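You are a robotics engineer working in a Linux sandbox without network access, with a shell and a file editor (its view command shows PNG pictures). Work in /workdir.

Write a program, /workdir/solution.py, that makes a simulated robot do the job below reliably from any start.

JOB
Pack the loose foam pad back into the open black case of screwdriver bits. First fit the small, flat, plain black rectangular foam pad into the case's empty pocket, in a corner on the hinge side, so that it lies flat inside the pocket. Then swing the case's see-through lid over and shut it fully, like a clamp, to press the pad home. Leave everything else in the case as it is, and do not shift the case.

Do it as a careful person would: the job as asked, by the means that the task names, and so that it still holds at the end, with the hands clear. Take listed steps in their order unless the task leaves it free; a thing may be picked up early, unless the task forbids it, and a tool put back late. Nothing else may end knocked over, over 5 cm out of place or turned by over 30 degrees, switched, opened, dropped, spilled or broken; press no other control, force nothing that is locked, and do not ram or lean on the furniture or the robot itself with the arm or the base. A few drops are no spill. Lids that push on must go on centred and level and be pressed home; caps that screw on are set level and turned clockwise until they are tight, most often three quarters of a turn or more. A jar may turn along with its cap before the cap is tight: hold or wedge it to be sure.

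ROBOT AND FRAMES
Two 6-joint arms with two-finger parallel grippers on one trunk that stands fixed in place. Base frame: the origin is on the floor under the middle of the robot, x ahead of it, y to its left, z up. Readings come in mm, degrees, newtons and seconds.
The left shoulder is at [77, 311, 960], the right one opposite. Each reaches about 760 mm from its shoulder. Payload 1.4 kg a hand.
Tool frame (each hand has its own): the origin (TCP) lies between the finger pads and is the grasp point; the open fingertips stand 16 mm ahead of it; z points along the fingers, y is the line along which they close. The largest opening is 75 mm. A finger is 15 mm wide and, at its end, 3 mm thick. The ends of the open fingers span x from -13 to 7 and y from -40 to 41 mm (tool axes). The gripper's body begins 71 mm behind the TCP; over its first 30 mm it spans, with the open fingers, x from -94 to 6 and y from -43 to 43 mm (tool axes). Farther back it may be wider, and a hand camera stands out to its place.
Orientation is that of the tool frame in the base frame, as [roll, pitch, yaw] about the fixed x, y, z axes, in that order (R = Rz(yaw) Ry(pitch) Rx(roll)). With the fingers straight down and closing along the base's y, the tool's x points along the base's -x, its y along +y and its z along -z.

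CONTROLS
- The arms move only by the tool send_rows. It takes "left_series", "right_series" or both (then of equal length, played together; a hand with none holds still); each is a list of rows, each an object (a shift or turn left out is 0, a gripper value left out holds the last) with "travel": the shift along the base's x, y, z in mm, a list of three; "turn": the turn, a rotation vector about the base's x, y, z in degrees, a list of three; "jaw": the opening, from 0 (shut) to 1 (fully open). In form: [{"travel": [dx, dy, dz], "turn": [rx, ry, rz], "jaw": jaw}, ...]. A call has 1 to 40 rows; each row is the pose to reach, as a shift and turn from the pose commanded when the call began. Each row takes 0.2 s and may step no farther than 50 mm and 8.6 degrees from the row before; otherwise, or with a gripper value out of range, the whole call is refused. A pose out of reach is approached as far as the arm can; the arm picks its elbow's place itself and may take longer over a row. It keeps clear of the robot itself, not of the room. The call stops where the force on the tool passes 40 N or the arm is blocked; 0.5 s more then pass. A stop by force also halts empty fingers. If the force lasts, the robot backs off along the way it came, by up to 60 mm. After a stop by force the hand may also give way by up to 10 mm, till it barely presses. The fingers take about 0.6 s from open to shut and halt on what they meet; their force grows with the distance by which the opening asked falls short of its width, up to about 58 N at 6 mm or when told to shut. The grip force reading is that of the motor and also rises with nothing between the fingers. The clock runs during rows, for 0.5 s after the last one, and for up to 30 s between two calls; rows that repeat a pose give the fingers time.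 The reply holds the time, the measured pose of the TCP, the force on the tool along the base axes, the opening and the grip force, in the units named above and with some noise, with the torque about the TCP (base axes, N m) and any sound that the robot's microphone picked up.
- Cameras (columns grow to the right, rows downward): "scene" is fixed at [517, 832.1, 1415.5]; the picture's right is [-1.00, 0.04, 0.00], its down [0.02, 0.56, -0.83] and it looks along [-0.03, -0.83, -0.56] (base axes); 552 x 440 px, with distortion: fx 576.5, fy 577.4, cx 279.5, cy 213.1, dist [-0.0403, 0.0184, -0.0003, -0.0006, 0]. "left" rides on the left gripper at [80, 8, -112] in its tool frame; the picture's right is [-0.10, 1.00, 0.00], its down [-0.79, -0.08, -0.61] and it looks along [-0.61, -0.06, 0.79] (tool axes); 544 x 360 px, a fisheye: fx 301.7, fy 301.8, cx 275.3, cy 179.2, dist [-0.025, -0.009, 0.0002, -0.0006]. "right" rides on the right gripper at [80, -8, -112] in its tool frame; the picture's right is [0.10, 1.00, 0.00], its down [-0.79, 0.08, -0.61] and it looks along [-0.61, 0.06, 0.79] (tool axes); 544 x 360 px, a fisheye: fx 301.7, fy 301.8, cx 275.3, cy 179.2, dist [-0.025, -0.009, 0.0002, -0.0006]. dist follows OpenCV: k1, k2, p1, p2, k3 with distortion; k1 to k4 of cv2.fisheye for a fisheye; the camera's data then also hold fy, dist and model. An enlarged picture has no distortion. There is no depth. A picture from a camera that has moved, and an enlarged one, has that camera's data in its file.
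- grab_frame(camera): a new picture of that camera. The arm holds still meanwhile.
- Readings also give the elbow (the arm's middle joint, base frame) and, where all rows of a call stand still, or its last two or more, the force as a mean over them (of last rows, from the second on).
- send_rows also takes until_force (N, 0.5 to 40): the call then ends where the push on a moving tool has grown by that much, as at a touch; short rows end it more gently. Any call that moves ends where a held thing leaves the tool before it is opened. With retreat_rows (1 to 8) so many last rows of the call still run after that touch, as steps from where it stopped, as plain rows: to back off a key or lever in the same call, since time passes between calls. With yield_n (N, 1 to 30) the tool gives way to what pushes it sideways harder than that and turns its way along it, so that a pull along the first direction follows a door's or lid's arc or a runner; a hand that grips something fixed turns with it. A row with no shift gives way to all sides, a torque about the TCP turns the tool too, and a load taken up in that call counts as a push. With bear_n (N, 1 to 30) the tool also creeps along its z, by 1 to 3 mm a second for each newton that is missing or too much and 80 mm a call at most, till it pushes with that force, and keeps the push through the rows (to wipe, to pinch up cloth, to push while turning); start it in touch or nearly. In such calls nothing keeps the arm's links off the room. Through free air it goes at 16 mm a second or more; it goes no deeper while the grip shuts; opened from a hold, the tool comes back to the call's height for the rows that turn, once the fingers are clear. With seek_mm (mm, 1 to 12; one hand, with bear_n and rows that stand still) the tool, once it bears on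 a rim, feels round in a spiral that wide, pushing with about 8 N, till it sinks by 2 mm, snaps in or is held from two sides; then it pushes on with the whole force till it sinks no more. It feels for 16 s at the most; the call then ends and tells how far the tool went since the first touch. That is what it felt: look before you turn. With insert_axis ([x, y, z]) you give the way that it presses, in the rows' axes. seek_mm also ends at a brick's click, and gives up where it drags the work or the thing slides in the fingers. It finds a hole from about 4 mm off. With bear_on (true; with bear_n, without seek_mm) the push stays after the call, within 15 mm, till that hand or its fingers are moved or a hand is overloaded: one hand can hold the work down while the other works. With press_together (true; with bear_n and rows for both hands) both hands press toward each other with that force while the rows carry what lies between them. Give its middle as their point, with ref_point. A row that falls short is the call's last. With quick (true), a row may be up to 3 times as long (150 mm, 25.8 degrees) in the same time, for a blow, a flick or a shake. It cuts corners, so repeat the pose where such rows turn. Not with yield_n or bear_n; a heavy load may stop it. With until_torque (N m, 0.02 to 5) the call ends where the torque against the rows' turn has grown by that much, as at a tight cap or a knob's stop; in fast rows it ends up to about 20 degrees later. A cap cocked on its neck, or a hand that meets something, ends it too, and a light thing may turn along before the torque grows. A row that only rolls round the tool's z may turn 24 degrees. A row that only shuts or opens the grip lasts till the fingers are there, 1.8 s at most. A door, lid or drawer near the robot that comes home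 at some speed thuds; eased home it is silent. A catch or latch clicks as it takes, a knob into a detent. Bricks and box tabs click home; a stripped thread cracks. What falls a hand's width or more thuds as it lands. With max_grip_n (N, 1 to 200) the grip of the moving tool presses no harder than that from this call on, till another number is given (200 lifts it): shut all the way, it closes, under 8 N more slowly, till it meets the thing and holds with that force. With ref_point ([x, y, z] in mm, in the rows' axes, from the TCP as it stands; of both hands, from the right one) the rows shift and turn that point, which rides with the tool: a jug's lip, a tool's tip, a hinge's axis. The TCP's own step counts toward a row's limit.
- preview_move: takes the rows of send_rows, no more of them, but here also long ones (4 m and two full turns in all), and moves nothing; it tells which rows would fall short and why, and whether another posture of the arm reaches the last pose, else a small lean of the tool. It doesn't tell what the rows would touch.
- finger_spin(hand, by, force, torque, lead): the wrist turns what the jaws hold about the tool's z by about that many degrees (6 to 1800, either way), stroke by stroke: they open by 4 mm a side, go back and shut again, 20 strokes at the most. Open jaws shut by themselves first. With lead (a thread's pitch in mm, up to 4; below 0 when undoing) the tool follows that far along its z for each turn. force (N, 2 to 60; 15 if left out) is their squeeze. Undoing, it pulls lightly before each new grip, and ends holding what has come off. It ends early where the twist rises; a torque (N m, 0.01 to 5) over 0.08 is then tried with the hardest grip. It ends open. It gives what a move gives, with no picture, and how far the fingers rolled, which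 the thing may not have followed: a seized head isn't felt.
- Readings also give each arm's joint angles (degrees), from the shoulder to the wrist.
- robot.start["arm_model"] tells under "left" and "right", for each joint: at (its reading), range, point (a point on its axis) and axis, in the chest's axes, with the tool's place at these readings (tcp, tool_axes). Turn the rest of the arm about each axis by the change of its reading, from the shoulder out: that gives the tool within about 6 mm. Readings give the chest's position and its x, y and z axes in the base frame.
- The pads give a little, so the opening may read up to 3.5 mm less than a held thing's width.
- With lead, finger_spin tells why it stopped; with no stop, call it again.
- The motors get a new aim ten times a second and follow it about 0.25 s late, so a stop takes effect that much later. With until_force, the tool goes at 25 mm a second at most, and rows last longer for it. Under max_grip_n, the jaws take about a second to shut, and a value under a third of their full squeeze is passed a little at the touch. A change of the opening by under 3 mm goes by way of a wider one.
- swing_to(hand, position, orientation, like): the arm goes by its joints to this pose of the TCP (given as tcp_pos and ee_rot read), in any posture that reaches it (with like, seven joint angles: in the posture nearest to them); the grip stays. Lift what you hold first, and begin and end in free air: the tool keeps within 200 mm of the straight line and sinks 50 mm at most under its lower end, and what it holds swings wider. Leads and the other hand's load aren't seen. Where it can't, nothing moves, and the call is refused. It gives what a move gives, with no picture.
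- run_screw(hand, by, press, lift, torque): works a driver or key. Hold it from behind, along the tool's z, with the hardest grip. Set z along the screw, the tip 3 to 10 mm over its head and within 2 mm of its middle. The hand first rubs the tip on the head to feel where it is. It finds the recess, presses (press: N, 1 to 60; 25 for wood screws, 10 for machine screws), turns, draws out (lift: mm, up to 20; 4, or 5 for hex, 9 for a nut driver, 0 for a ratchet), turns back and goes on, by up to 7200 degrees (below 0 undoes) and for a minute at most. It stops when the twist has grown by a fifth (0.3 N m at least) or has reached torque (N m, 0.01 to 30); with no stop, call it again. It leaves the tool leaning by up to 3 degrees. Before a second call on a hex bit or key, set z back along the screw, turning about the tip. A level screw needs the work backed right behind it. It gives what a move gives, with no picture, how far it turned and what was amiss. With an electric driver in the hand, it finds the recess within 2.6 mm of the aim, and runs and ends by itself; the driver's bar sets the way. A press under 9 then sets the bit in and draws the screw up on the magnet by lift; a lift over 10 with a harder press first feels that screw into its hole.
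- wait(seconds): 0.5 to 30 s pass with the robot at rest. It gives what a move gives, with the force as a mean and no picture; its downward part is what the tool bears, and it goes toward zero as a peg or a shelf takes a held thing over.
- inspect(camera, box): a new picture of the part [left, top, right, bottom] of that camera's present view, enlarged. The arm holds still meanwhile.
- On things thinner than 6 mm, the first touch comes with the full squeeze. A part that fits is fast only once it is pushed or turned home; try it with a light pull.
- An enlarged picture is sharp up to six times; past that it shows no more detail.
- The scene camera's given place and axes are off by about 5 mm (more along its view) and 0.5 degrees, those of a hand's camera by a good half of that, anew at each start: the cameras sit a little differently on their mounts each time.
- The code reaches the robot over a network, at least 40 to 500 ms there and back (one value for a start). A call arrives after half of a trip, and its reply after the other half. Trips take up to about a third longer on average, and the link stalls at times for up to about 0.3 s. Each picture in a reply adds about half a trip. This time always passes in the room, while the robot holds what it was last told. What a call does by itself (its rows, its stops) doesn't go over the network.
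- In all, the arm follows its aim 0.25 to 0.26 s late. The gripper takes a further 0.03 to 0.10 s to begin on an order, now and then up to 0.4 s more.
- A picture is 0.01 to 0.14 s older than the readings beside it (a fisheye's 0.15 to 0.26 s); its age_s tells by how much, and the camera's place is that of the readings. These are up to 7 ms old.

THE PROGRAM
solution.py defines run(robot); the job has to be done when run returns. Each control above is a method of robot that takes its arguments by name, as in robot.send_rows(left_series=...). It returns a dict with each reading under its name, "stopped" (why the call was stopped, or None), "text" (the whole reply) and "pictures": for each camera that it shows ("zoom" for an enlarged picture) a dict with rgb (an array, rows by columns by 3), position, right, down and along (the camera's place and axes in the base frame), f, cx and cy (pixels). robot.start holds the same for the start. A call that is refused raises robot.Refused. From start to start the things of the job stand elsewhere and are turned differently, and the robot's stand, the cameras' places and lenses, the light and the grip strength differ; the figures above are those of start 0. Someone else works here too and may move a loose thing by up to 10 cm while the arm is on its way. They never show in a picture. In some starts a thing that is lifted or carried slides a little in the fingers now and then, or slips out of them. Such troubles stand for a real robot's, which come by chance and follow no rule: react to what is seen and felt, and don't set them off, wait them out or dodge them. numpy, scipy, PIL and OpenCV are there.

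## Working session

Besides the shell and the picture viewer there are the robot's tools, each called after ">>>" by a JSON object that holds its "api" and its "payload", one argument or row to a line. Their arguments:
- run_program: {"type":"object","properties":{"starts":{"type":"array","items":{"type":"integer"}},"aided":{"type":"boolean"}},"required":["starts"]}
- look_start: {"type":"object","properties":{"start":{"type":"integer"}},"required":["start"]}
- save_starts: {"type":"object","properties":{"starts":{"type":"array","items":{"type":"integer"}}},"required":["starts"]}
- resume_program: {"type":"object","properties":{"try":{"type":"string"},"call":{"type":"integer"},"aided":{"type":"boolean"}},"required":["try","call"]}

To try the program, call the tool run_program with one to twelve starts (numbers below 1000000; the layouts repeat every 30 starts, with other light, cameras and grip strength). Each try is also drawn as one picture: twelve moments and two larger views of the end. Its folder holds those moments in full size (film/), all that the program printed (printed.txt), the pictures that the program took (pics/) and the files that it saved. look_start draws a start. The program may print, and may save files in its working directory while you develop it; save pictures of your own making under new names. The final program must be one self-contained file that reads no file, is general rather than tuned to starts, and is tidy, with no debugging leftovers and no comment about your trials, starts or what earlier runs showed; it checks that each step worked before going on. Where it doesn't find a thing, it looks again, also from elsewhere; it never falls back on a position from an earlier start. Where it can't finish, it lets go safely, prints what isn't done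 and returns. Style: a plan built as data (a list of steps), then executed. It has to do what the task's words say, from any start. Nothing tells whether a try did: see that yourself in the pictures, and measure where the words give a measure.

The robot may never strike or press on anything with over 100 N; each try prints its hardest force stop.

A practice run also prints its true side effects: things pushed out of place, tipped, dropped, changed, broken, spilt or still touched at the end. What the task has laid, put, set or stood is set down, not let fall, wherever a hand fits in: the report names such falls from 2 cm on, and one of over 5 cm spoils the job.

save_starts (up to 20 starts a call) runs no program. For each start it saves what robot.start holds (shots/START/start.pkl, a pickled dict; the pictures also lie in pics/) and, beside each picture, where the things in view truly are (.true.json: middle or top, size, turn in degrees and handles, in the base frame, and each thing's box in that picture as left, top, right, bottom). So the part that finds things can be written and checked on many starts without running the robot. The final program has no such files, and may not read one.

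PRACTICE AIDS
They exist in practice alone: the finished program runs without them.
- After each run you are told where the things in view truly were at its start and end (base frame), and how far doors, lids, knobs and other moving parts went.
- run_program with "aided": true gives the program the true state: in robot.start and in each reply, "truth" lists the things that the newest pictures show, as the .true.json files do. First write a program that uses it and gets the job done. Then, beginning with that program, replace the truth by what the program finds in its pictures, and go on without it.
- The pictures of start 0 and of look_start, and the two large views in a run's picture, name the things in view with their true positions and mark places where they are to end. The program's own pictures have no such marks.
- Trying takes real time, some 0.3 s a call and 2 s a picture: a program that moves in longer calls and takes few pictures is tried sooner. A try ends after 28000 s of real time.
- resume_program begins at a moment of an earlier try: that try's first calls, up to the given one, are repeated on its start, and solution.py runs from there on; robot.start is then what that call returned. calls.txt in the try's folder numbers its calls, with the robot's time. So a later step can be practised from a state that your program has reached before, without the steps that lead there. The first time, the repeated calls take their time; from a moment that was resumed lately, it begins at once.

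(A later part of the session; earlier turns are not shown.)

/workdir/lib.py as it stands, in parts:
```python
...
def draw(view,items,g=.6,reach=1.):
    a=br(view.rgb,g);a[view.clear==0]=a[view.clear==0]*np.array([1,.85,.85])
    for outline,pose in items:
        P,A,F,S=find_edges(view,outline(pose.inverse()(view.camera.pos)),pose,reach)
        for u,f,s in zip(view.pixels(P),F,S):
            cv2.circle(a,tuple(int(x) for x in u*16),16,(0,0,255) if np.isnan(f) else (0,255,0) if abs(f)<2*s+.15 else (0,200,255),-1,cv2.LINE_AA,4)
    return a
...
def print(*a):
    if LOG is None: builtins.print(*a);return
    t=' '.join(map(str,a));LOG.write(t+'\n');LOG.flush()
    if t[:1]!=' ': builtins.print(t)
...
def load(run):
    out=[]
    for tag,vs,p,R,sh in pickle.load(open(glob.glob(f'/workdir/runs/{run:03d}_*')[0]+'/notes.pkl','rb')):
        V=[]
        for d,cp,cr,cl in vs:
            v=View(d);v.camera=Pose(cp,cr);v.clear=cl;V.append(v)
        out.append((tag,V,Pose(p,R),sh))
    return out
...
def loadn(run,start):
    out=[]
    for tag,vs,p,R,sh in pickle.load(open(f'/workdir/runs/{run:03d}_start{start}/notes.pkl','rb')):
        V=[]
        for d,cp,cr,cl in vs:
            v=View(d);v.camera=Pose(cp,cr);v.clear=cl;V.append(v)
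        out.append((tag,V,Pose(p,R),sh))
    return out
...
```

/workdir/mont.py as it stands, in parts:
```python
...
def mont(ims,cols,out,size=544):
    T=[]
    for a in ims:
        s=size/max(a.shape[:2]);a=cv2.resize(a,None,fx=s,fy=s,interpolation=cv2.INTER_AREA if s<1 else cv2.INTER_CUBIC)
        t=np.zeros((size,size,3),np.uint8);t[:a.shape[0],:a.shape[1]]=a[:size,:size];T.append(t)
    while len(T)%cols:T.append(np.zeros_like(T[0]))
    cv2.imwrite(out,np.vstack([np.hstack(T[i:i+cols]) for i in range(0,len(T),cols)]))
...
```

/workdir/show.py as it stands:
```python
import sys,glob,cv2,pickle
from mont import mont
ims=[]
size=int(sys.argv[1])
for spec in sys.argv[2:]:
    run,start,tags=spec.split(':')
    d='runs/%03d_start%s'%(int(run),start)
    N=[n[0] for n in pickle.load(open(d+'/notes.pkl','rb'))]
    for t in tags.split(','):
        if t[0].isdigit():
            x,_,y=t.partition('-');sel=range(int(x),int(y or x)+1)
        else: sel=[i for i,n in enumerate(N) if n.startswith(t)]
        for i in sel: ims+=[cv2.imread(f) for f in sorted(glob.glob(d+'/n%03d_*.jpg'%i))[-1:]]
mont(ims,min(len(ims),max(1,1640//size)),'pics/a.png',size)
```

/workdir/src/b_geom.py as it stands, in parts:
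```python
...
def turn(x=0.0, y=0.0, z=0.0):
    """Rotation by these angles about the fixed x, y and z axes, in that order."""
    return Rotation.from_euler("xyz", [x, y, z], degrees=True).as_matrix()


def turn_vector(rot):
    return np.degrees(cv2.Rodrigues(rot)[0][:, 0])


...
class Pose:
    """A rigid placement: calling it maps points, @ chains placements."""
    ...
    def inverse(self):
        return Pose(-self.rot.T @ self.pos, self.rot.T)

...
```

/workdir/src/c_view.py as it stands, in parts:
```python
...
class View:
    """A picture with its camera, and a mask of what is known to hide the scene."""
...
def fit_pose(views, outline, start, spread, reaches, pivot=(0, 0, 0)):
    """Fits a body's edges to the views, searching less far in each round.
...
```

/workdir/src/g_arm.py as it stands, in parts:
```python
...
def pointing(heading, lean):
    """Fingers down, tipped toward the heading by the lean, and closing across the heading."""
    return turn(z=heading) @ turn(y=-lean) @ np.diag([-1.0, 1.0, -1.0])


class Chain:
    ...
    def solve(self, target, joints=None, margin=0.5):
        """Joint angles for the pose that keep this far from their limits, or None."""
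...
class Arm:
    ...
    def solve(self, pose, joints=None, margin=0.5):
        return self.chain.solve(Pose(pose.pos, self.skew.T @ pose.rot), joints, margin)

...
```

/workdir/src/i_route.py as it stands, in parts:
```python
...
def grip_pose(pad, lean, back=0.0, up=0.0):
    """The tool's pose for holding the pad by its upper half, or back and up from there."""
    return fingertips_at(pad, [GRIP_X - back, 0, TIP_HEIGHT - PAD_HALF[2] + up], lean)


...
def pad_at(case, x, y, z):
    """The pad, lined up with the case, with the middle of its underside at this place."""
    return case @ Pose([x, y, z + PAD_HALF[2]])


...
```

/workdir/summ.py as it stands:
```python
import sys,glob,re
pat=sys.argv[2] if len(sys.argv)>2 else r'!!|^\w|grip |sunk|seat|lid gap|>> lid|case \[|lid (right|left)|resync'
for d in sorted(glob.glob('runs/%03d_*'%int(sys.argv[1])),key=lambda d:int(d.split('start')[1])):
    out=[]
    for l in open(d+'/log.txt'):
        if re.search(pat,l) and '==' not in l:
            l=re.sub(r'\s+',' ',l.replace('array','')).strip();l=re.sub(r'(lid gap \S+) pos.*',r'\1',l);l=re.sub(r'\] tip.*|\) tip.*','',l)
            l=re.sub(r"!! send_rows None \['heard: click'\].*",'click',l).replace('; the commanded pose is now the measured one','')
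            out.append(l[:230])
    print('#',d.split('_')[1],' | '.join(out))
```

```bash
cd /workdir && python summ.py 22 | cut -c1-2200; python show.py 400 "22:7:spot case" 
```

```text
# start3 grip left 32 True | grip along -0.0 height 2.4 cant 0.0 gap 30.3 force 11.1 | grip the pad: the pad sits badly in the fingers | grip left 32 True | grip along -1.0 height 3.1 cant 0.2 gap 30.1 force 12.0 | grip along -0.9 height 3.2 cant 0.5 gap 30.1 force 11.7 | case [491.04 -97.54 722.49] skew [0.41 1.18 0.83] | overhang 3.2 sunk 2.5 | seat tips at [-4.22 -0.94 14.23] | lid right 8 | case [491.27 -92.14 715.37] skew [-1.35 -1.93 1.48] | >> lid behind (123.7, [520.0, -150.0, 742.0] | >> lid swept (18.4, [520.0, -150.0, 742.0] | click | lid gap 1.3
# start7 grip left 20 True | grip left 20 True | grip along -2.1 height 2.5 cant 1.3 gap 30.7 force 8.1 | grip along -0.7 height 2.7 cant 1.6 gap 30.7 force 8.2 | bring the pad to the case: the hand camera does not show the case | grip left 20 True | grip along -1.4 height 4.1 cant 0.9 gap 29.8 force 13.9 | grip along -0.5 height 4.1 cant 1.5 gap 29.8 force 14.1 | bring the pad to the case: the hand camera does not show the case | grip left 20 True | grip along -1.6 height 2.9 cant 1.0 gap 30.8 force 7.2 | grip along -1.5 height 2.9 cant 1.5 gap 30.8 force 7.3 | bring the pad to the case: the hand camera does not show the case | grip left 20 True | grip along -1.3 height 3.5 cant 1.0 gap 30.3 force 12.1 | grip along -0.3 height 3.7 cant 1.7 gap 30.3 force 11.4 | bring the pad to the case: the hand camera does not show the case | grip left 20 True | grip along 0.4 height 3.4 cant 1.2 gap 30.1 force 14.0 | grip along 0.4 height 3.4 cant 1.0 gap 30.1 force 14.1 | bring the pad to the case: the hand camera does not show the case | grip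 left 20 True | grip along -1.7 height 3.5 cant 2.1 gap 30.6 force 13.2 | grip along -0.7 height 3.7 cant 2.5 gap 30.6 force 13.2 | bring the pad to the case: the hand camera does not show the case | grip left 20 True | grip along 0.5 height 4.0 cant 1.7 gap 30.4 force 14.2 | grip along 0.5 height 4.0 cant 1.9 gap 30.4 force 13.9 | bring the pad to the case: the hand camera does not show the case | grip left 20 True | grip along -1.1 height 3.5 cant 1.5 gap 30.3 force 6.6 | grip along -0.2 height 3.7 cant 1.9 gap 30.3 force 6.6 | bring the pad to the case: the hand camera does not show the case | grip left 20 True | grip along -0.8 height 5.0 cant 0.0 gap 30.2 force 13.6 | grip along -0.3 height 5.1 cant 0.7 gap 30.2 force 13.7 | bring the pad to the case: the hand camera does not show the case | Not done: find the case; find the pad; reach for the pad; grip the pad; bring the pad to the case; lower the pad into the pocket; let go of the pad; see that the pad lies flat; swing the lid over; shut the lid fully
# start9 grip right 32 True | grip along 1.6 height 2.9 cant 1.1 gap 30.1 force 14.2 | grip along 1.7 height 2.0 cant 0.0 gap 30.1 force 14.1 | bring the pad to the case: the pad sits badly in the fingers | grip right 29 True | grip along -0.0 height 1.0 cant 3.4 gap 30.4 force 12.5 | grip the pad: the pad sits badly in the fingers | grip right 29 True | grip along -1.5 height 5.9 cant 0.0 gap 29.9 force 12.6 | grip along -1.3 height 5.9 cant 0.0 gap 29.9 force 12.6 | case [545.28 -89.53 718.45] skew [ 0.3 -0.35 0.08] | overhang 5.9 sunk 3.2 | seat tips at [-1.28 -1.16 13.76] | lid right 12 | case [541.61 -91.93 716.64] skew [-1.55 0.33 -0.4 ] | >> lid behind (123.8, [570.0, -150.0, 742.0] | >> lid swept (16.8, [570.0, -150.0, 742.0] | click | lid gap 1.8
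# start10 grip left 23 True | grip along -2.4 height 4.3 cant 1.2 gap 30.1 force 13.4 | grip along -1.5 height 4.5 cant 1.9 gap 30.3 force 9.0 | case [543.62 12.52 715.83] skew [ 0.38 -2.65 -1.88] | overhang 4.5 sunk 4.4 | seat tips at [-0.2 -1.08 13.19] | lid right 20 | case [545.78 14.7 723.99] skew [-1.4 2.79 -2.64] | >> lid behind (123.8, [570.0, -50.0, 742.0] | >> lid swept (17.9, [570.0, -50.0, 742.0] | click | lid gap 1.5
# start12 grip left 20 False | grip along 1.4 height 2.4 cant 0.0 gap 30.2 force 12.5 | grip the pad: the pad sits badly in the fingers | grip left 20 False | grip along -0.8 height 3.8 cant 0.0 gap 30.0 force 14.4 | bring the pad to the case: the pad needs another grip to reach the pocket | grip right 20 True | grip along 1.4 height 1.1 cant 1.3 gap 30.4 force 11.4 | grip the pad: the pad sits badly in the fingers | grip right 20 True | grip along 2.0 height 2.7 cant 1.1 gap 30.5 force 7.2 | grip along 1.8 height 2.6 cant 1.5 gap 30.5 force 7.2 | case [544.07 -87.48 722.16] skew [ 0.14 -0.33 3.15] | overhang 2.6 sunk -0.5 | overhang 2.6 sunk 1.2 | overhang 2.6 sunk 1.7 | overhang 2.6 sunk 0.7 | overhang 2.6 sunk 2.0 | seat tips at [-3.7 -1.39 13.84] | lid right 12 | case [539.94 -92.78 715.29] skew [ 0.13 -1.03 1.74] | >> lid behind (123.9, [569.0, -150.0, 742.0] | >> lid swept (13.9, [569.0, -150.0, 742.0] | click | lid gap 0.9
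# start13 grip left 35 True | grip along 0.6 height 3.1 cant 0.9 gap 30.3 force 14.2 | grip along 0.7 height 2.6 cant 0.0 gap 30.1 force 13.7 | case [593.53 5.8 719.45] skew [ 1.82 0.02 -3.15] | lower the pad into the pocket: the hand camera has lost the case | grip along 0.7 height 2.7 cant 0.0 gap 30.1 force 13.9 | case [594.21 8.93 720.65] skew [ 1.53 -0.08 -2.89] | overhang 2.7 sunk 0.2 | overhang 2.7 sunk 2.6 | seat tips at [-2.08 0.69 14.39] | lid right 27 | case [588.27 5.99 715.47] skew [-3.74 5.97 -2.34] | >> lid behind (124.5, [619.0, -50.0, 742.0] | >> lid swept (20.2, [617.0, -50.0, 742.0] | click | lid gap 4.3 | >> lid pressed (-0.0, [616.0, -50.0, 742.0] | lid gap 4.2 | >> lid pressed (-0.0, [624.0, -47.0, 742.0] | lid gap 3.1
# start14 grip left 20 True | grip along -0.2 height 4.3 cant 1.4 gap 30.1 force 13.0 | grip along 0.2 height 4.2 cant 1.1 gap 30.1 force 13.1 | case [491.19 -49.5 721.4 ] skew [3.28 1.74 0.95] | overhang 4.2 sunk 1.6 | overhang 4.2 sunk 1.7 | overhang 4.2 sunk 4.2 | seat tips at [-1.28 -0.91 13.37] | lid right 8 | case [491.42 -37.41 720.09] skew [-1.7 3.47 -1.17] | >> lid behind (123.9, [519.0, -100.0, 742.0] | >> lid swept (16.6, [520.0, -100.0, 742.0] | click | lid gap 1.6
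# start15 grip left 23 True | grip along -0.5 height 3.9 cant 0.0 gap 30.7 force 8.8 | grip along -0.2 height 4.1 cant 0.0 gap 30.7 force 8.9 | case [546.22 16.33 715.67] skew [-1.35 -3.59 2.19] | lower the pad into the pocket: the hand camera has lost the case | grip along -0.4 height 3.6 cant 1.0 gap 30.7 force 8.6 | case [552.38 17.78 720.8 ] skew [-1.09 -4.36 3.01] | lower the pad into the pocket: the hand camera has lost the case | grip along 0.0 height 4.0 cant 1.3 gap 30.7 force 8.4 | case [546.61 17.78 714.94] skew [-1.04 -3.57 1.74] | lower the pad into the pocket: the left arm cannot reach [543. 16. 771.] | grip along -0.0 height 4.1 cant 1.4 gap 30.7 force 8.5 | case [546.21 18.54 715.9 ] skew [-1.24 -3.64 1.65] | lower the pad into the pocket: the left arm cannot reach [543. 16. 772.] | grip along -0.0 height 3.9 cant 1.6 gap 30.7 force 8.1 | case [546.16 18.59 715.79] skew [-1.24 -3.71 1.66] | lower the pad into the pocket: the left arm cannot reach [543. 16. 771.] | grip along -0.0 height 4.0 cant 1.5 gap 30.7 force 9.0 | case [546.25 18.56 715.6 ] skew [-1.18 -3.65 1.68] | lower the pad into the pocket: the left arm cannot reach [543. 15. 771.] | grip along -0.4 height 4.3 cant 1.6 gap 30.7 force 8.3 | case [546.16 18.54 715.53] skew [-1.16 -3.7 1.68] | lower the pad into the pocket: the left arm cannot reach [543. 15. 772.] | grip along 0.0 height 4.0 cant 1.8 gap 30.7 force 8.1 | case [546.41 18.51 716.05] skew [-1.23 -3.65 1.63] | lower the pad into the pocket: the left arm cannot reach [543. 15. 771.] | grip along -0.1 height 4.0 cant 1.6 gap 30.7 force 8.7 | case [546.07 18.64 715.84] skew [-1.23 -3.65 1.66] | lower the pad into the pocket: the left arm cannot reach [543. 15. 771.] | Not done: bring the pad to the case; lower the pad into the pocket;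 let go of the pad; see that the pad lies flat; swing the lid over; shut the lid fully
```

View /workdir/pics/a.png

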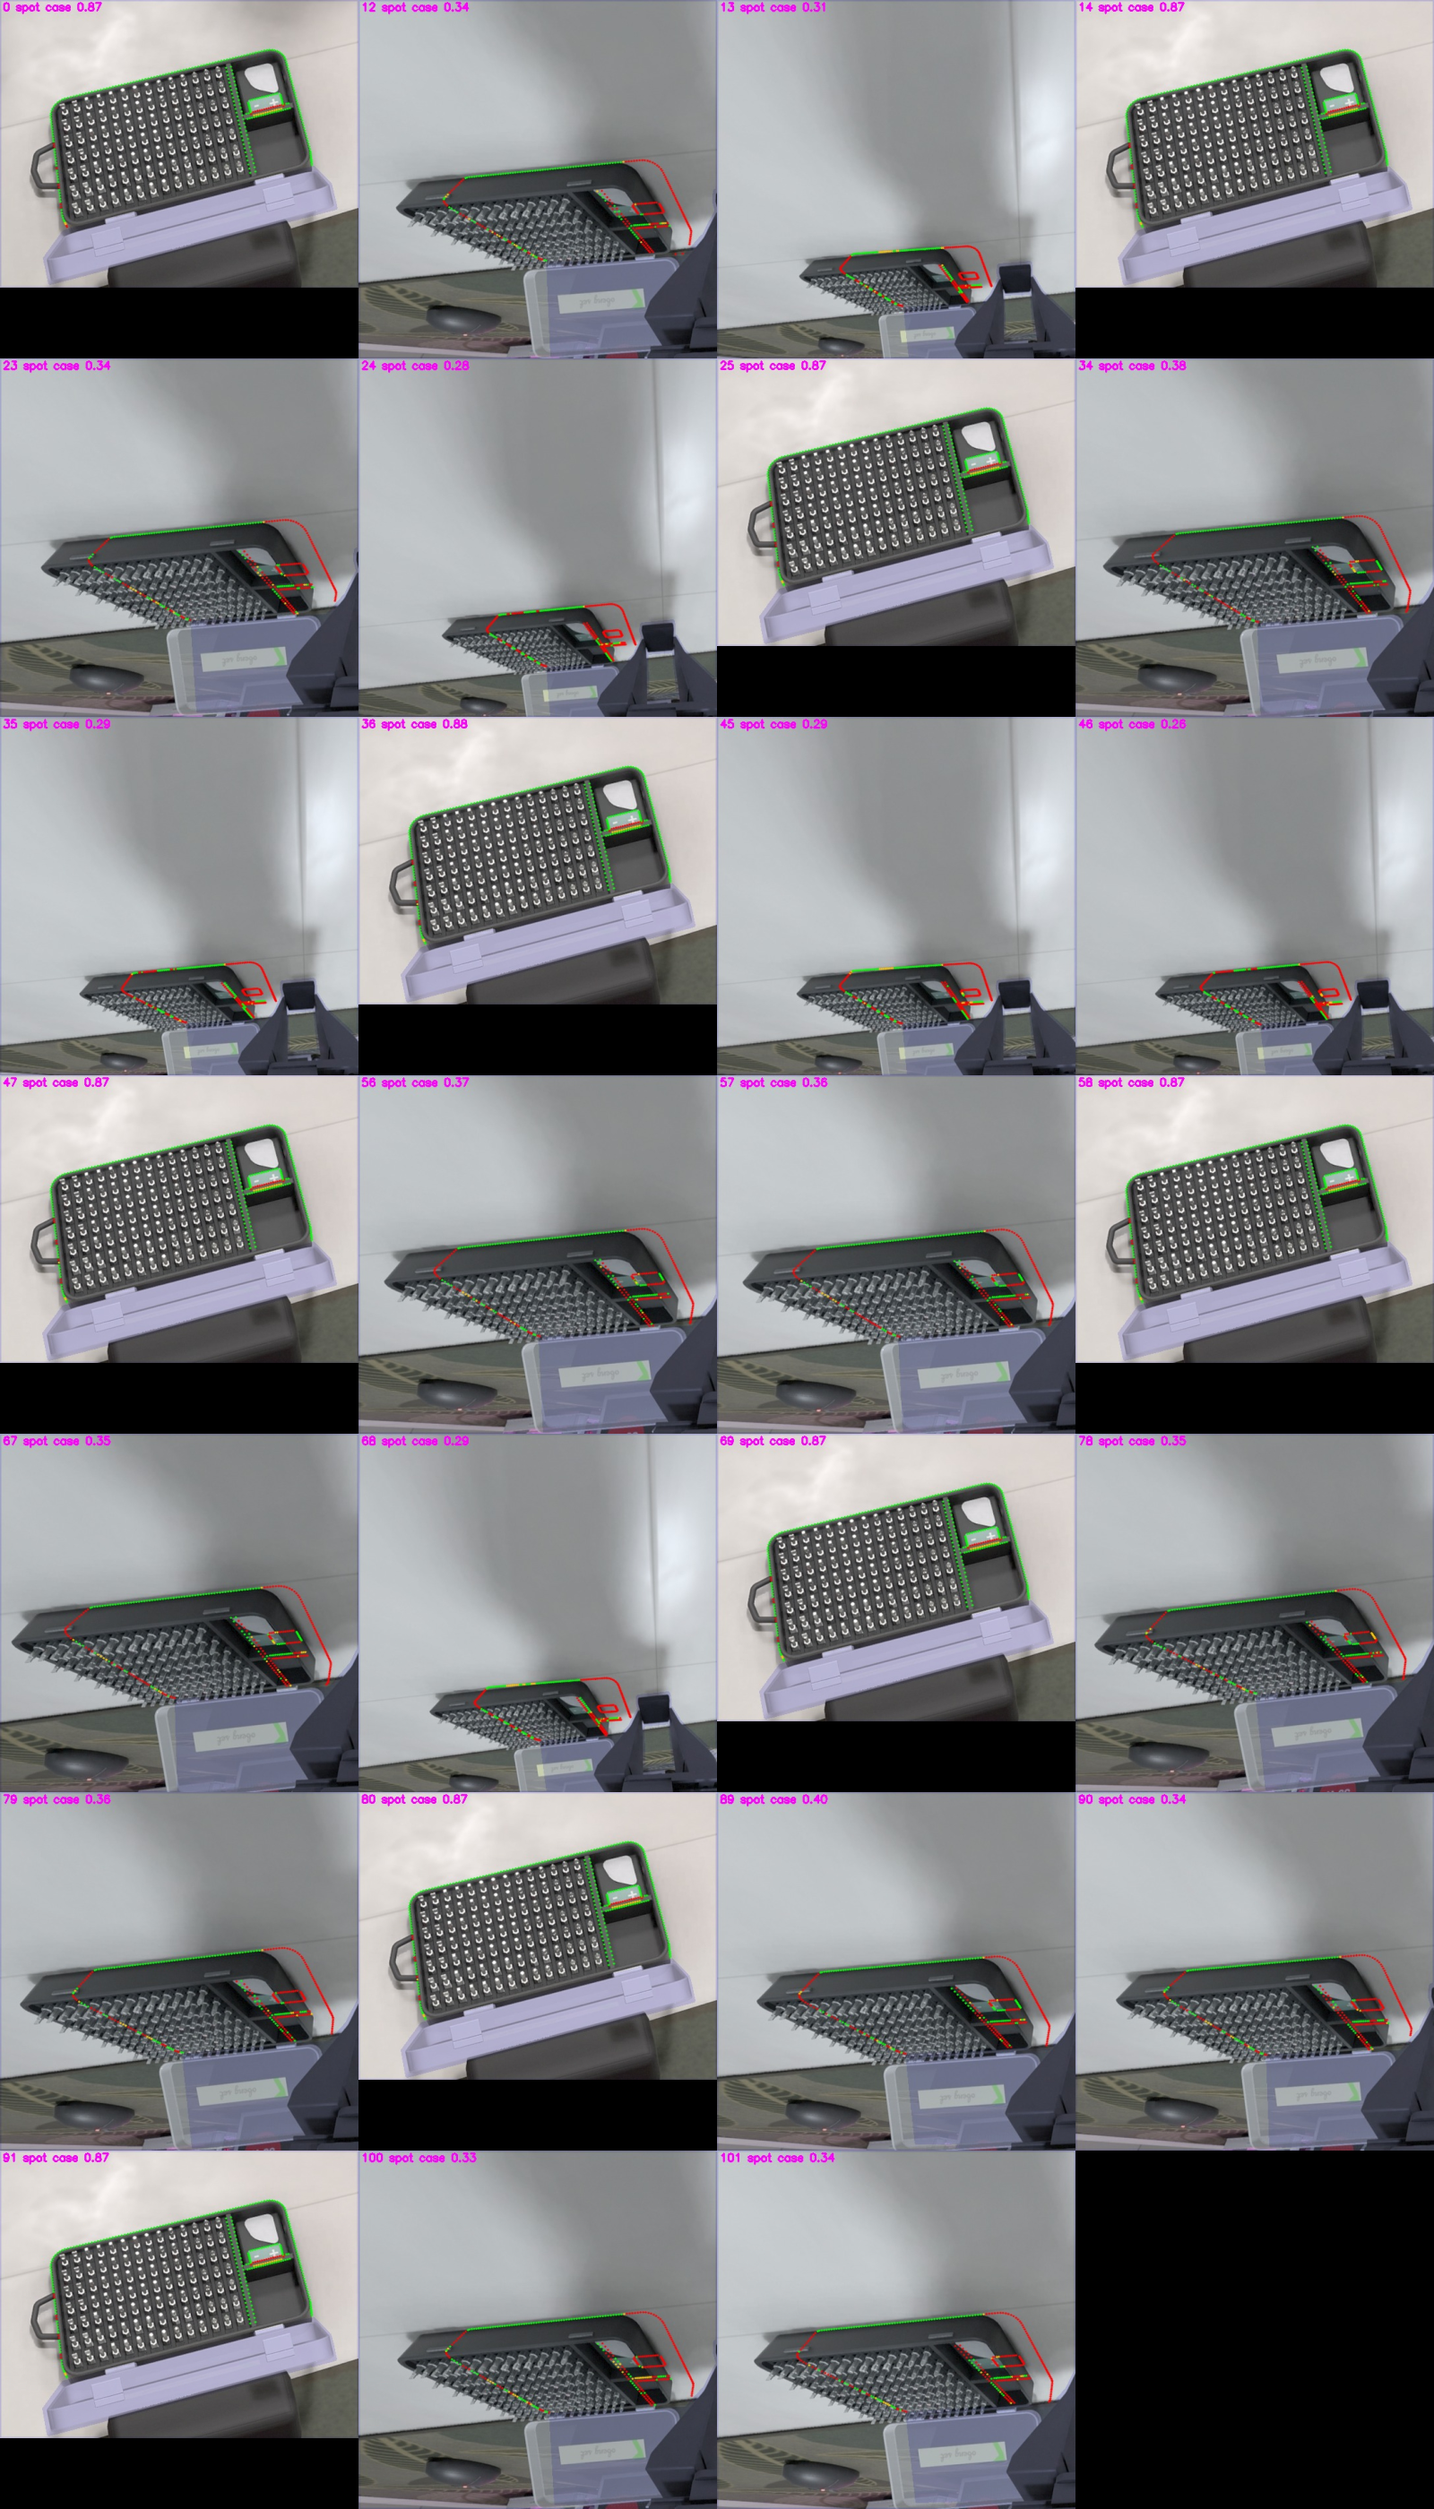

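```bash
cd /workdir && grep -v 'settle' runs/022_start7/log.txt | head -32 | cut -c1-170; for s in 3 9 10 12 13 14 15; do head -2 runs/022_start$s/log.txt | tail -1; done; grep -v settle runs/022_start15/log.txt | sed -n 15,50p | cut -c1-200
```

```text
    == find the case
  spot case pos [489.68 -30.38 716.51] rot [ 0.16 -0.44] hd -0.1 share 0.87
    == find the pad
  spot pad pos [473.63 247.86 729.24] rot [-0.09 -0.8 ] hd 142.4 share 0.97
    == reach for the pad
    grip left 20 True
    travel right 0.0 0.0 8
    travel left 0.0 0.0 9
  fingers pos [448.31 272.61 796.17] rot [176.77   0.13] hd 142.3 share 0.78
  spot pad pos [479.27 311.53 729.77] rot [-2.88  2.59] hd 137.3 share 1.00
    grip left 20 True
    travel left 0.0 0.0 3
  fingers pos [447.55 335.34 799.34] rot [177.28   0.03] hd 137.6 share 0.72
  spot pad pos [472.32 315.48 727.62] rot [-0.77  0.16] hd 137.4 share 1.00
    == grip the pad
  fingers pos [469.1  315.97 760.61] rot [-177.09    0.08] hd 137.3 share 0.84
  track pad pos [472.36 313.39 727.83] rot [-0.12 -0.26] hd -42.7 share 1.00
  track pad pos [472.87 313.88 728.59] rot [ 0.02 -0.14] hd -42.7 share 1.00
  track pad pos [472.9  314.91 728.72] rot [ 0.01 -0.05] hd -42.5 share 1.00
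  track pad pos [473.06 315.48 729.31] rot [ 0.84 -0.56] hd -42.8 share 1.00
    grip along -2.1 height 2.5 cant 1.3 gap 30.7 force 8.1
    == bring the pad to the case
    travel left 0.0 0.0 25
  track pad pos [440.5   39.39 761.99] rot [-0.29  1.81] hd -0.6 share 1.00
    grip along -0.7 height 2.7 cant 1.6 gap 30.7 force 8.2
  spot case pos [488.55 -38.59 724.18] rot [ 0.5  -1.15] hd 0.2 share 0.34
  spot case pos [489.41 -24.02 721.88] rot [1.23 1.23] hd -1.3 share 0.31
bring the pad to the case: the hand camera does not show the case
    == find the case
    travel left 0.0 0.0 25
    travel left 0.0 0.0 9
  spot case pos [489.63 -30.38 716.42] rot [ 0.16 -0.44] hd -0.1 share 0.87
  spot case pos [493.42 -89.63 715.94] rot [-0.13 -0.34] hd -0.1 share 0.83
  spot case pos [ 537.56 -100.41  714.41] rot [-0.69 -0.37] hd 0.8 share 0.89
  spot case pos [532.34   4.96 712.76] rot [-1.08  0.18] hd -0.3 share 0.90
  spot case pos [543.08 -83.77 713.98] rot [-0.56 -0.33] hd 0.2 share 0.96
  spot case pos [587.71   5.19 724.82] rot [-1.25 -0.35] hd 0.1 share 0.94
  spot case pos [491.22 -37.95 709.62] rot [-0.62 -0.27] hd 0.3 share 0.92
  spot case pos [538.48   7.8  705.24] rot [-0.34 -0.32] hd 0.8 share 0.94
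  track pad pos [553.42 187.08 720.07] rot [-0.08 -0.05] hd 9.4 share 1.00
  track pad pos [553.49 186.03 720.62] rot [-0.31 -0.37] hd 9.3 share 0.95
    grip along -0.5 height 3.9 cant 0.0 gap 30.7 force 8.8
    == bring the pad to the case
    travel left 0.0 0.0 12
  track pad pos [488.29  77.48 753.86] rot [-0.11  0.45] hd 0.9 share 1.00
    grip along -0.2 height 4.1 cant 0.0 gap 30.7 force 8.9
  spot case pos [543.63  14.46 715.03] rot [0.44 0.16] hd -1.5 share 0.91
    case [546.22  16.33 715.67] skew [-1.35 -3.59  2.19]
    == lower the pad into the pocket
    slide 0.15
  track case pos [545.85  15.17 715.52] rot [ 0.05 -0.05] hd 0.9 share 0.84
  >> rel [-20.41  37.68  34.17] [0.12 0.2  0.02] true (array([-20. ,  37. ,  32.5]), -90.0, 0)
    slide -0.47
  track case pos [543.15  19.2  717.57] rot [0.63 0.22] hd 0.5 share 0.26
lower the pad into the pocket: the hand camera has lost the case
    == bring the pad to the case
    travel left 0.0 0.0 8
  track pad pos [490.37  83.62 752.42] rot [-0.23 -1.93] hd 0.6 share 1.00
    grip along -0.4 height 3.6 cant 1.0 gap 30.7 force 8.6
  spot case pos [556.97  22.28 715.97] rot [-0.61 -0.51] hd 1.0 share 0.12
  spot case pos [550.62  16.53 720.3 ] rot [-0.3  0.8] hd -0.2 share 0.73
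    case [552.38  17.78 720.8 ] skew [-1.09 -4.36  3.01]
    == lower the pad into the pocket
    slide -0.27
  track case pos [555.69  16.66 717.47] rot [ 0.4  -0.88] hd 2.1 share 0.38
lower the pad into the pocket: the hand camera has lost the case
    == bring the pad to the case
    travel left 0.0 0.0 5
  track pad pos [503.99  86.68 759.11] rot [-0.26 -0.22] hd 0.9 share 1.00
    grip along 0.0 height 4.0 cant 1.3 gap 30.7 force 8.4
  spot case pos [548.97  18.74 715.65] rot [-0.09 -0.78] hd 2.1 share 0.92
    case [546.61  17.78 714.94] skew [-1.04 -3.57  1.74]
    == lower the pad into the pocket
    slide -0.17
  track case pos [545.49  16.01 715.77] rot [ 0.29 -0.08] hd 0.7 share 0.85
```

```bash
cd /workdir && python - <<'E'
import pickle
for s in (13,15):
    N=pickle.load(open(f'runs/022_start{s}/notes.pkl','rb'))
    print(s,[(i,n[0],round(n[-1],2)) for i,n in enumerate(N) if 'case' in n[0]][:12])
E
grep -v settle runs/022_start13/log.txt | sed -n 18,36p | cut -c1-200
```

```text
13 [(0, 'spot case', 0.94), (9, 'spot case', 0.92), (10, 'track case', 0.82), (11, 'track case', 0.91), (12, 'track case', 0.53), (14, 'spot case', 0.87), (15, 'track case', 0.79), (16, 'track case', 0.91), (17, 'track case', 0.86), (18, 'track case', 0.89), (19, 'track case', 0.9), (20, 'track case', 0.92)]
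15 [(0, 'spot case', 0.94), (10, 'spot case', 0.91), (11, 'track case', 0.84), (12, 'track case', 0.26), (14, 'spot case', 0.12), (15, 'spot case', 0.73), (16, 'track case', 0.38), (18, 'spot case', 0.92), (19, 'track case', 0.85), (21, 'spot case', 0.92), (22, 'track case', 0.84), (24, 'spot case', 0.92)]
    travel left 0.0 0.0 12
  track pad pos [538.83  77.16 761.28] rot [-0.28  1.47] hd 0.3 share 1.00
    grip along 0.7 height 2.6 cant 0.0 gap 30.1 force 13.7
  spot case pos [595.8    8.05 719.15] rot [-1.26  1.78] hd 3.3 share 0.92
    case [593.53   5.8  719.45] skew [ 1.82  0.02 -3.15]
    == lower the pad into the pocket
    slide -0.23
  track case pos [592.14   5.58 719.48] rot [-0.1   0.22] hd 0.1 share 0.82
  >> rel [-18.82  35.04  34.81] [ 0.29 -0.42 -0.3 ] true (array([-18. ,  35. ,  33.5]), -91.0, 0)
    slide -0.20
  track case pos [592.05   5.4  720.33] rot [-0.01 -0.48] hd 0.2 share 0.91
  >> rel [ 1.49  1.08 34.64] [-0.13  0.43 -0.02] true (array([ 2. ,  1. , 33.5]), -90.0, 1)
    slide 0.90
  track case pos [592.47   4.72 721.67] rot [ 0.15 -0.06] hd 0.2 share 0.53
lower the pad into the pocket: the hand camera has lost the case
    == bring the pad to the case
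    travel left 0.0 0.0 9
  track pad pos [542.57  74.49 759.55] rot [-0.13 -0.18] hd 0.5 share 1.00
    grip along 0.7 height 2.7 cant 0.0 gap 30.1 force 13.9
```

```bash
cd /workdir && python show.py 410 22:15:11,12,15,16 22:13:11,12,16,17
```

```text
(no output)
```

View /workdir/pics/a.png

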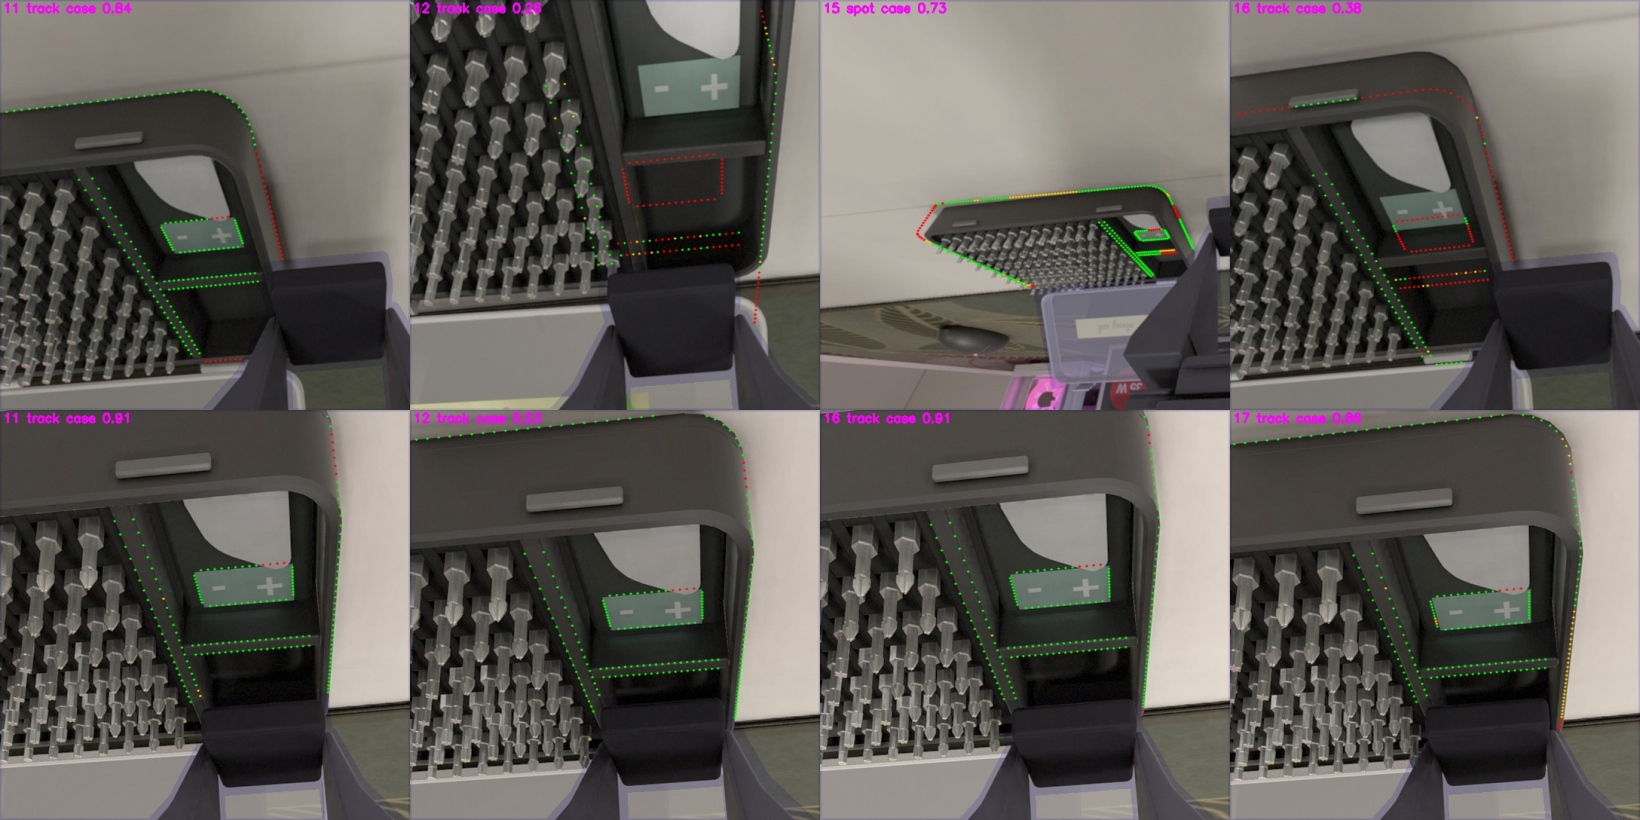

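```bash
cd /workdir && python - <<'E'
from lib import *
N=loadn(22,15)
st=pickle.load(open('shots/15/start.pkl','rb'))
class R: pass
r=R();r.start=st
arm=Arm(r,'left')
for i in (9,10,11,12,13,15,16,18,19):
    tag,V,p,sh=N[i]
    cam=View(V[0].data).camera
    tool=cam@arm.stated_mount.inverse()
    print(i,tag,tool.pos,turn_vector(tool.rot@pointing(0,0).T),arm.chain.solve(tool,None,-5),V[0].data.get('age_s'))
a=[draw(N[12][1][0],[(case_details,N[12][2])]),draw(N[11][1][0],[(case_details,N[11][2])]),draw(loadn(22,13)[12][1][0],[(case_details,loadn(22,13)[12][2])])]
mont(a,3,'pics/a.png')
E
grep -n 'left' runs/022_start15/log.txt | head; sed -n 20,50p runs/022_start15/calls.txt | tr '\n' ';'
```

```text
9 track pad [485.59  77.37 770.62] [  1.29 -19.58   0.8 ] [ 28.79  50.52  80.35  32.49 100.52  28.05] 0.199
10 spot case [485.74  77.45 770.89] [  1.27 -19.61   0.8 ] [ 28.77  50.48  80.36  32.48 100.52  28.04] 0.19
11 track case [521.72  52.09 771.03] [  1.42 -19.74  -1.6 ] [ 29.45  61.05  59.93  42.2  100.56  26.27] 0.201
12 track case [540.82  15.69 764.3 ] [  1.81 -19.24  -1.82] [ 31.81  77.82  27.96  58.44 101.29  28.4 ] 0.176
13 track pad [487.61  83.5  769.14] [  1.32 -19.89  -1.66] [ 28.15  50.21  81.41  31.15 100.14  24.93] 0.188
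15 spot case [490.05  82.33 771.38] [  1.1  -20.29  -1.6 ] [ 28.13  50.15  81.01  31.14 100.13  24.93] 0.186
16 track case [529.65  51.72 776.14] [  1.02 -17.27  -2.2 ] [28.58 65.49 49.73 49.82 98.78 25.22] 0.175
18 spot case [501.53  86.57 775.99] [  0.81 -17.49  -2.37] [26.53 53.52 73.08 37.85 98.12 23.04] 0.179
19 track case [522.83  52.92 769.66] [  1.18 -17.85  -1.33] [28.93 63.2  55.8  45.71 99.38 26.34] 0.177
6:    grip left 23 True
8:    travel left 0.0 0.0 14
21:    travel left 0.0 0.0 12
34:    travel left 0.0 0.0 8
45:    travel left 0.0 0.0 5
54:lower the pad into the pocket: the left arm cannot reach [543.  16. 771.]
56:    travel left 0.0 0.0 5
65:lower the pad into the pocket: the left arm cannot reach [543.  16. 772.]
67:    travel left 0.0 0.0 5
76:lower the pad into the pocket: the left arm cannot reach [543.  16. 771.]
20 28.7 s inspect;21 30.0 s send_rows;22 30.1 s grab_frame;23 30.3 s inspect;24 31.3 s send_rows;25 33.3 s send_rows;26 33.4 s grab_frame;27 33.6 s inspect;28 35.4 s send_rows;29 38.5 s send_rows;30 38.6 s grab_frame;31 38.8 s inspect;32 39.8 s inspect;33 42.0 s send_rows;34 42.1 s grab_frame;35 42.3 s inspect;36 44.6 s send_rows;37 44.8 s grab_frame;38 45.0 s inspect;39 46.2 s send_rows;40 48.5 s send_rows;41 48.6 s grab_frame;42 48.8 s inspect;43 49.6 s inspect;44 49.9 s inspect;45 52.3 s send_rows;46 52.4 s grab_frame;47 52.6 s inspect;48 53.9 s send_rows;49 55.6 s send_rows;50 55.7 s grab_frame;
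```

View /workdir/pics/a.png

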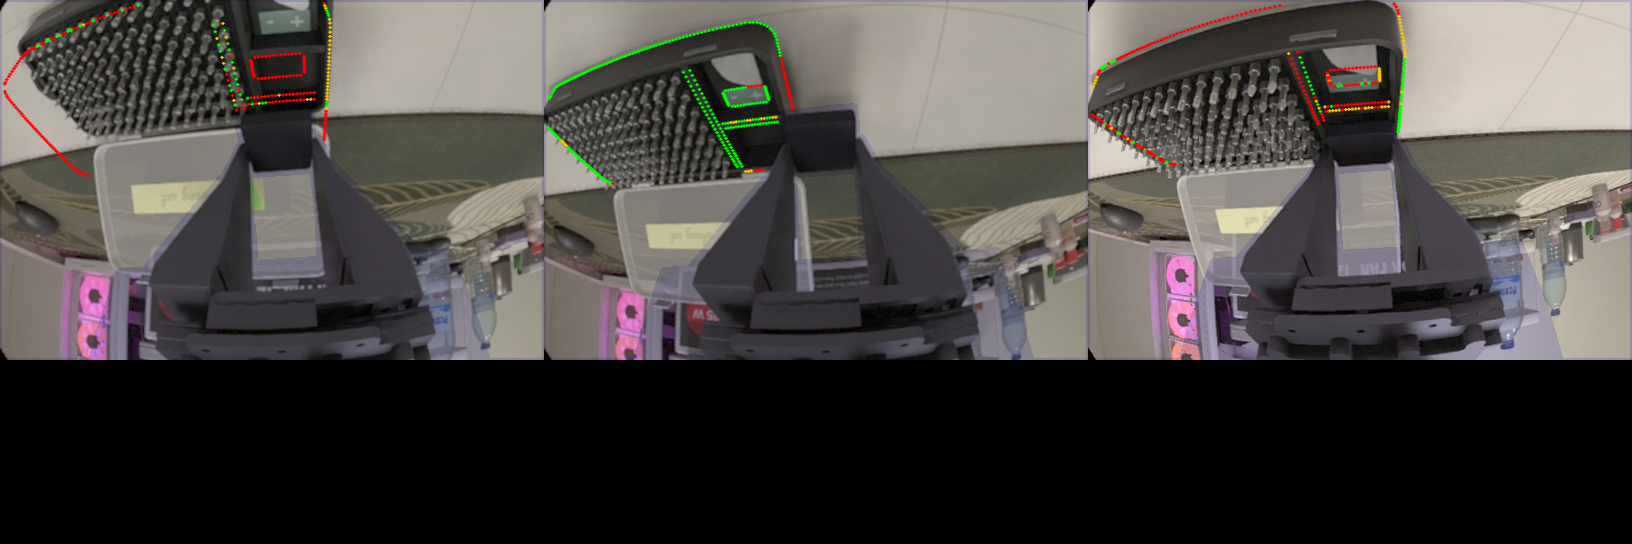

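```bash
cd /workdir && cat > t23.py <<'E'
from lib import *
N=loadn(22,15)
for i in (12,16):
    tag,V,p,sh=N[i]
    base=N[i-1][2]
    best=None
    for dx in (-30,-20,-10,0):
      for dz in (-10,0,10):
        for py in (-6,0,6):
            g=Pose(base.pos+[dx,0,dz],turn(y=py)@base.rot)
            c,s=fit_pose(V,case_details,g,[10,10,10,5,5,5],[6,4,3,2,1.5,1,.7],CASE_MIDDLE)
            if best is None or s>best[0]: best=(s,c)
    print(i,best[0],best[1].pos,turn_vector(best[1].rot),'before',base.pos,turn_vector(base.rot))
E
OMP_NUM_THREADS=1 python t23.py; grep -n -B3 -A3 'lost' runs/022_start15/log.txt | head -20 | cut -c1-150; grep -h 'track case' runs/02[12]_start*/log.txt | awk '{print $NF}' | sort -n | head -20 | tr '\n' ' '
```

```text
12 0.4785276073619632 [507.61  17.17 730.51] [ 2.16  1.2  -0.98] before [545.85  15.17 715.52] [ 0.05 -0.05  0.88]
16 0.8473282442748091 [547.11  15.75 716.35] [ 0.11 -0.82  1.91] before [550.62  16.53 720.3 ] [-0.3   0.8  -0.16]
29-  >> rel [-20.41  37.68  34.17] [0.12 0.2  0.02] true (array([-20. ,  37. ,  32.5]), -90.0, 0)
30-    slide -0.47
31-  track case pos [543.15  19.2  717.57] rot [0.63 0.22] hd 0.5 share 0.26
32:lower the pad into the pocket: the hand camera has lost the case
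33-    == bring the pad to the case
34-    travel left 0.0 0.0 8
35-  track pad pos [490.37  83.62 752.42] rot [-0.23 -1.93] hd 0.6 share 1.00
--
40-    == lower the pad into the pocket
41-    slide -0.27
42-  track case pos [555.69  16.66 717.47] rot [ 0.4  -0.88] hd 2.1 share 0.38
43:lower the pad into the pocket: the hand camera has lost the case
44-    == bring the pad to the case
45-    travel left 0.0 0.0 5
46-  track pad pos [503.99  86.68 759.11] rot [-0.26 -0.22] hd 0.9 share 1.00
0.26 0.38 0.53 0.77 0.77 0.78 0.78 0.79 0.79 0.80 0.81 0.82 0.82 0.84 0.84 0.84 0.84 0.84 0.85 0.85 
```

```bash
cd /workdir && cat > t23.py <<'E'
from lib import *
N=loadn(22,15)
tag,V,p,sh=N[12]
base=N[11][2]
rng=np.random.default_rng(0)
for name,VV in (('wide',V[:1]),('zoom',V[1:])):
  res=[]
  for k in range(260):
    g=Pose(base.pos+rng.uniform([-45,-6,-15],[5,6,25]),turn(rng.uniform(-3,3),rng.uniform(-12,12),0)@base.rot)
    c,s=fit_pose(VV,case_details,g,[15,15,15,8,8,8],[6,4,3,2,1.5,1,.7],CASE_MIDDLE)
    res.append((s,c))
  res.sort(key=lambda r:-r[0])
  for s,c in res[:3]: print(name,round(s,2),c.pos,turn_vector(c.rot))
E
OMP_NUM_THREADS=1 python t23.py; ls runs/022_start15/film; python - <<'E'
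import json
for n in ('034_left','035_zoom','030_left','037_left','038_zoom'):
    try: print(n,{k:v for k,v in json.load(open(f'/workdir/runs/022_start15/pics/{n}.json')).items() if k in('position','along','age_s')})
    except Exception as e: print(e)
E
```

```text
wide 0.89 [531.2   24.57 696.73] [1.67 2.68 1.  ]
wide 0.58 [496.54  17.29 730.18] [1.86 4.26 1.19]
wide 0.58 [490.87  14.69 740.65] [0.76 2.88 0.91]
zoom 0.7 [505.25  18.87 723.56] [-1.11 -1.86  0.13]
zoom 0.69 [505.1   19.19 722.89] [-0.61 -0.86  0.47]
zoom 0.69 [505.1   19.18 722.9 ] [-0.63 -0.88  0.47]
00_0s.png
01_4s.png
02_18s.png
03_24s.png
04_35s.png
05_49s.png
06_59s.png
07_73s.png
08_87s.png
09_94s.png
10_107s.png
11_114s.png
[Errno 2] No such file or directory: '/workdir/runs/022_start15/pics/034_left.json'
[Errno 2] No such file or directory: '/workdir/runs/022_start15/pics/035_zoom.json'
030_left {'position': [437.7, 173.0, 814.4], 'along': [0.8389, 0.0919, -0.5365], 'age_s': 0.174}
[Errno 2] No such file or directory: '/workdir/runs/022_start15/pics/037_left.json'
[Errno 2] No such file or directory: '/workdir/runs/022_start15/pics/038_zoom.json'
```

```bash
cd /workdir && cat > t24.py <<'E'
from lib import *
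class R: pass
r=R();r.start=pickle.load(open('shots/0/start.pkl','rb'))
arms=[Arm(r,'right'),Arm(r,'left')]
for x in (492,542,592):
  for y in (-90,-40,10):
    for a in arms:
        out=[]
        for l in (16,20,23,26,29,32,35,38,41):
            j=a.solve(grip_pose(pad_at(Pose([x,y,720]),0,0,34),l))
            out.append('--' if j is None else '%d'%j[2])
        print(x,y,a.side,out)
for run in (21,22):
  for d in sorted(glob.glob(f'runs/{run:03d}_*')):
    s=int(d.split('start')[1]);N=loadn(run,s)
    g=[l.split() for l in open(d+'/log.txt') if l.startswith('    grip left') or l.startswith('    grip right')][-1]
    r.start=pickle.load(open(f'shots/{s%30}/start.pkl','rb'));arm=Arm(r,g[1])
    J=[]
    for tag,V,p,sh in N:
        if tag=='track case':
            j=arm.chain.solve(View(V[0].data).camera@arm.stated_mount.inverse(),None,-5);J.append(None if j is None else int(j[2]))
    print(run,s,g[1:3],J[:8])
print([ (s,[t['top'][:2] for t in json.load(open(f'shots/{s}/pics/000_scene.true.json')) if t['name']=='bit case pocket']) for s in range(0)])
E
OMP_NUM_THREADS=1 python t24.py; cat t13.py
```

```text
492 -90 right ['75', '82', '87', '91', '95', '99', '103', '107', '110']
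492 -90 left ['--', '--', '--', '24', '38', '47', '53', '59', '64']
492 -40 right ['64', '71', '76', '81', '86', '90', '94', '97', '101']
492 -40 left ['24', '42', '51', '57', '63', '68', '73', '77', '81']
492 10 right ['46', '56', '62', '68', '73', '77', '82', '86', '89']
492 10 left ['54', '63', '69', '74', '78', '83', '87', '91', '94']
542 -90 right ['52', '62', '68', '74', '79', '84', '89', '93', '97']
542 -90 left ['--', '--', '--', '--', '--', '--', '--', '33', '43']
542 -40 right ['32', '48', '56', '62', '68', '74', '78', '83', '87']
542 -40 left ['--', '--', '--', '16', '37', '47', '54', '60', '65']
542 10 right ['--', '--', '33', '44', '52', '59', '65', '70', '75']
542 10 left ['--', '32', '44', '53', '60', '66', '71', '76', '80']
592 -90 right ['--', '20', '40', '50', '58', '65', '70', '76', '81']
592 -90 left ['--', '--', '--', '--', '--', '--', '--', '--', '--']
592 -40 right ['--', '--', '--', '27', '42', '51', '58', '65', '70']
592 -40 left ['--', '--', '--', '--', '--', '--', '--', '28', '41']
592 10 right ['--', '--', '--', '--', '--', '20', '38', '48', '55']
592 10 left ['--', '--', '--', '--', '17', '38', '48', '55', '62']
21 1 ['right', '26'] [47, 51, 51, 50, 50, 48, 50]
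21 2 ['left', '32'] [67, 43, 43, 43, 43, 44]
21 3 ['left', '32'] [71, 48, 49, 49, 49, 49, 49, 49]
21 4 ['right', '32'] [51, 46, 51, 50, 50, 50, 50, 50]
21 5 ['right', '29'] [81, 80, 81, 82, 82, 80, 81]
21 6 ['left', '26'] [75, 57, 57, 57, 57, 58]
22 10 ['left', '23'] [65, 40, 40, 40, 31, 39]
22 12 ['right', '20'] [60, 61, 60, 60, 60, 60, 60, 60]
22 13 ['left', '35'] [69, 48, 48, 68, 48, 49, 49, 50]
22 14 ['left', '20'] [72, 52, 51, 51, 51, 51, 51, 49]
22 15 ['left', '23'] [59, 27, 49, 55, 55, 56, 55, 55]
22 3 ['left', '32'] [71, 50, 49, 49, 46, 46]
22 7 ['left', '20'] []
22 9 ['right', '29'] [79, 77, 79, 79, 79, 79]
[]
from lib import *
import time
for s in range(30):
    st=pickle.load(open(f'shots/{s}/start.pkl','rb'));T={t['name']:t for t in json.load(open(f'shots/{s}/pics/000_scene.true.json'))['things']}
    class R: start=st
    arms=[Arm(R,'right'),Arm(R,'left')]
    case=Pose(np.array(T['bit case pocket']['top'])-[0,0,3]);pad=Pose(T['foam pad']['centre'],turn(z=T['foam pad']['yaw']+90))
    t=time.time()
    try:
        a,lean,p,d=choose_grip(arms,pad,case);x=''
        if not d:
            b,l2,p2,d2=choose_grip(arms,pad_at(case,*RELAY_PLACE),case);x=(b.side,l2,d2)
        print(s,case.pos[:2],pad.pos[:2],a.side,lean,round(p.heading),d,x,'%.1f'%(time.time()-t),a.solve(grip_pose(p,lean)),'clear %.0f'%clearance(grip_pose(p,lean),case))
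    except Unfinished as e: print(s,e)
```

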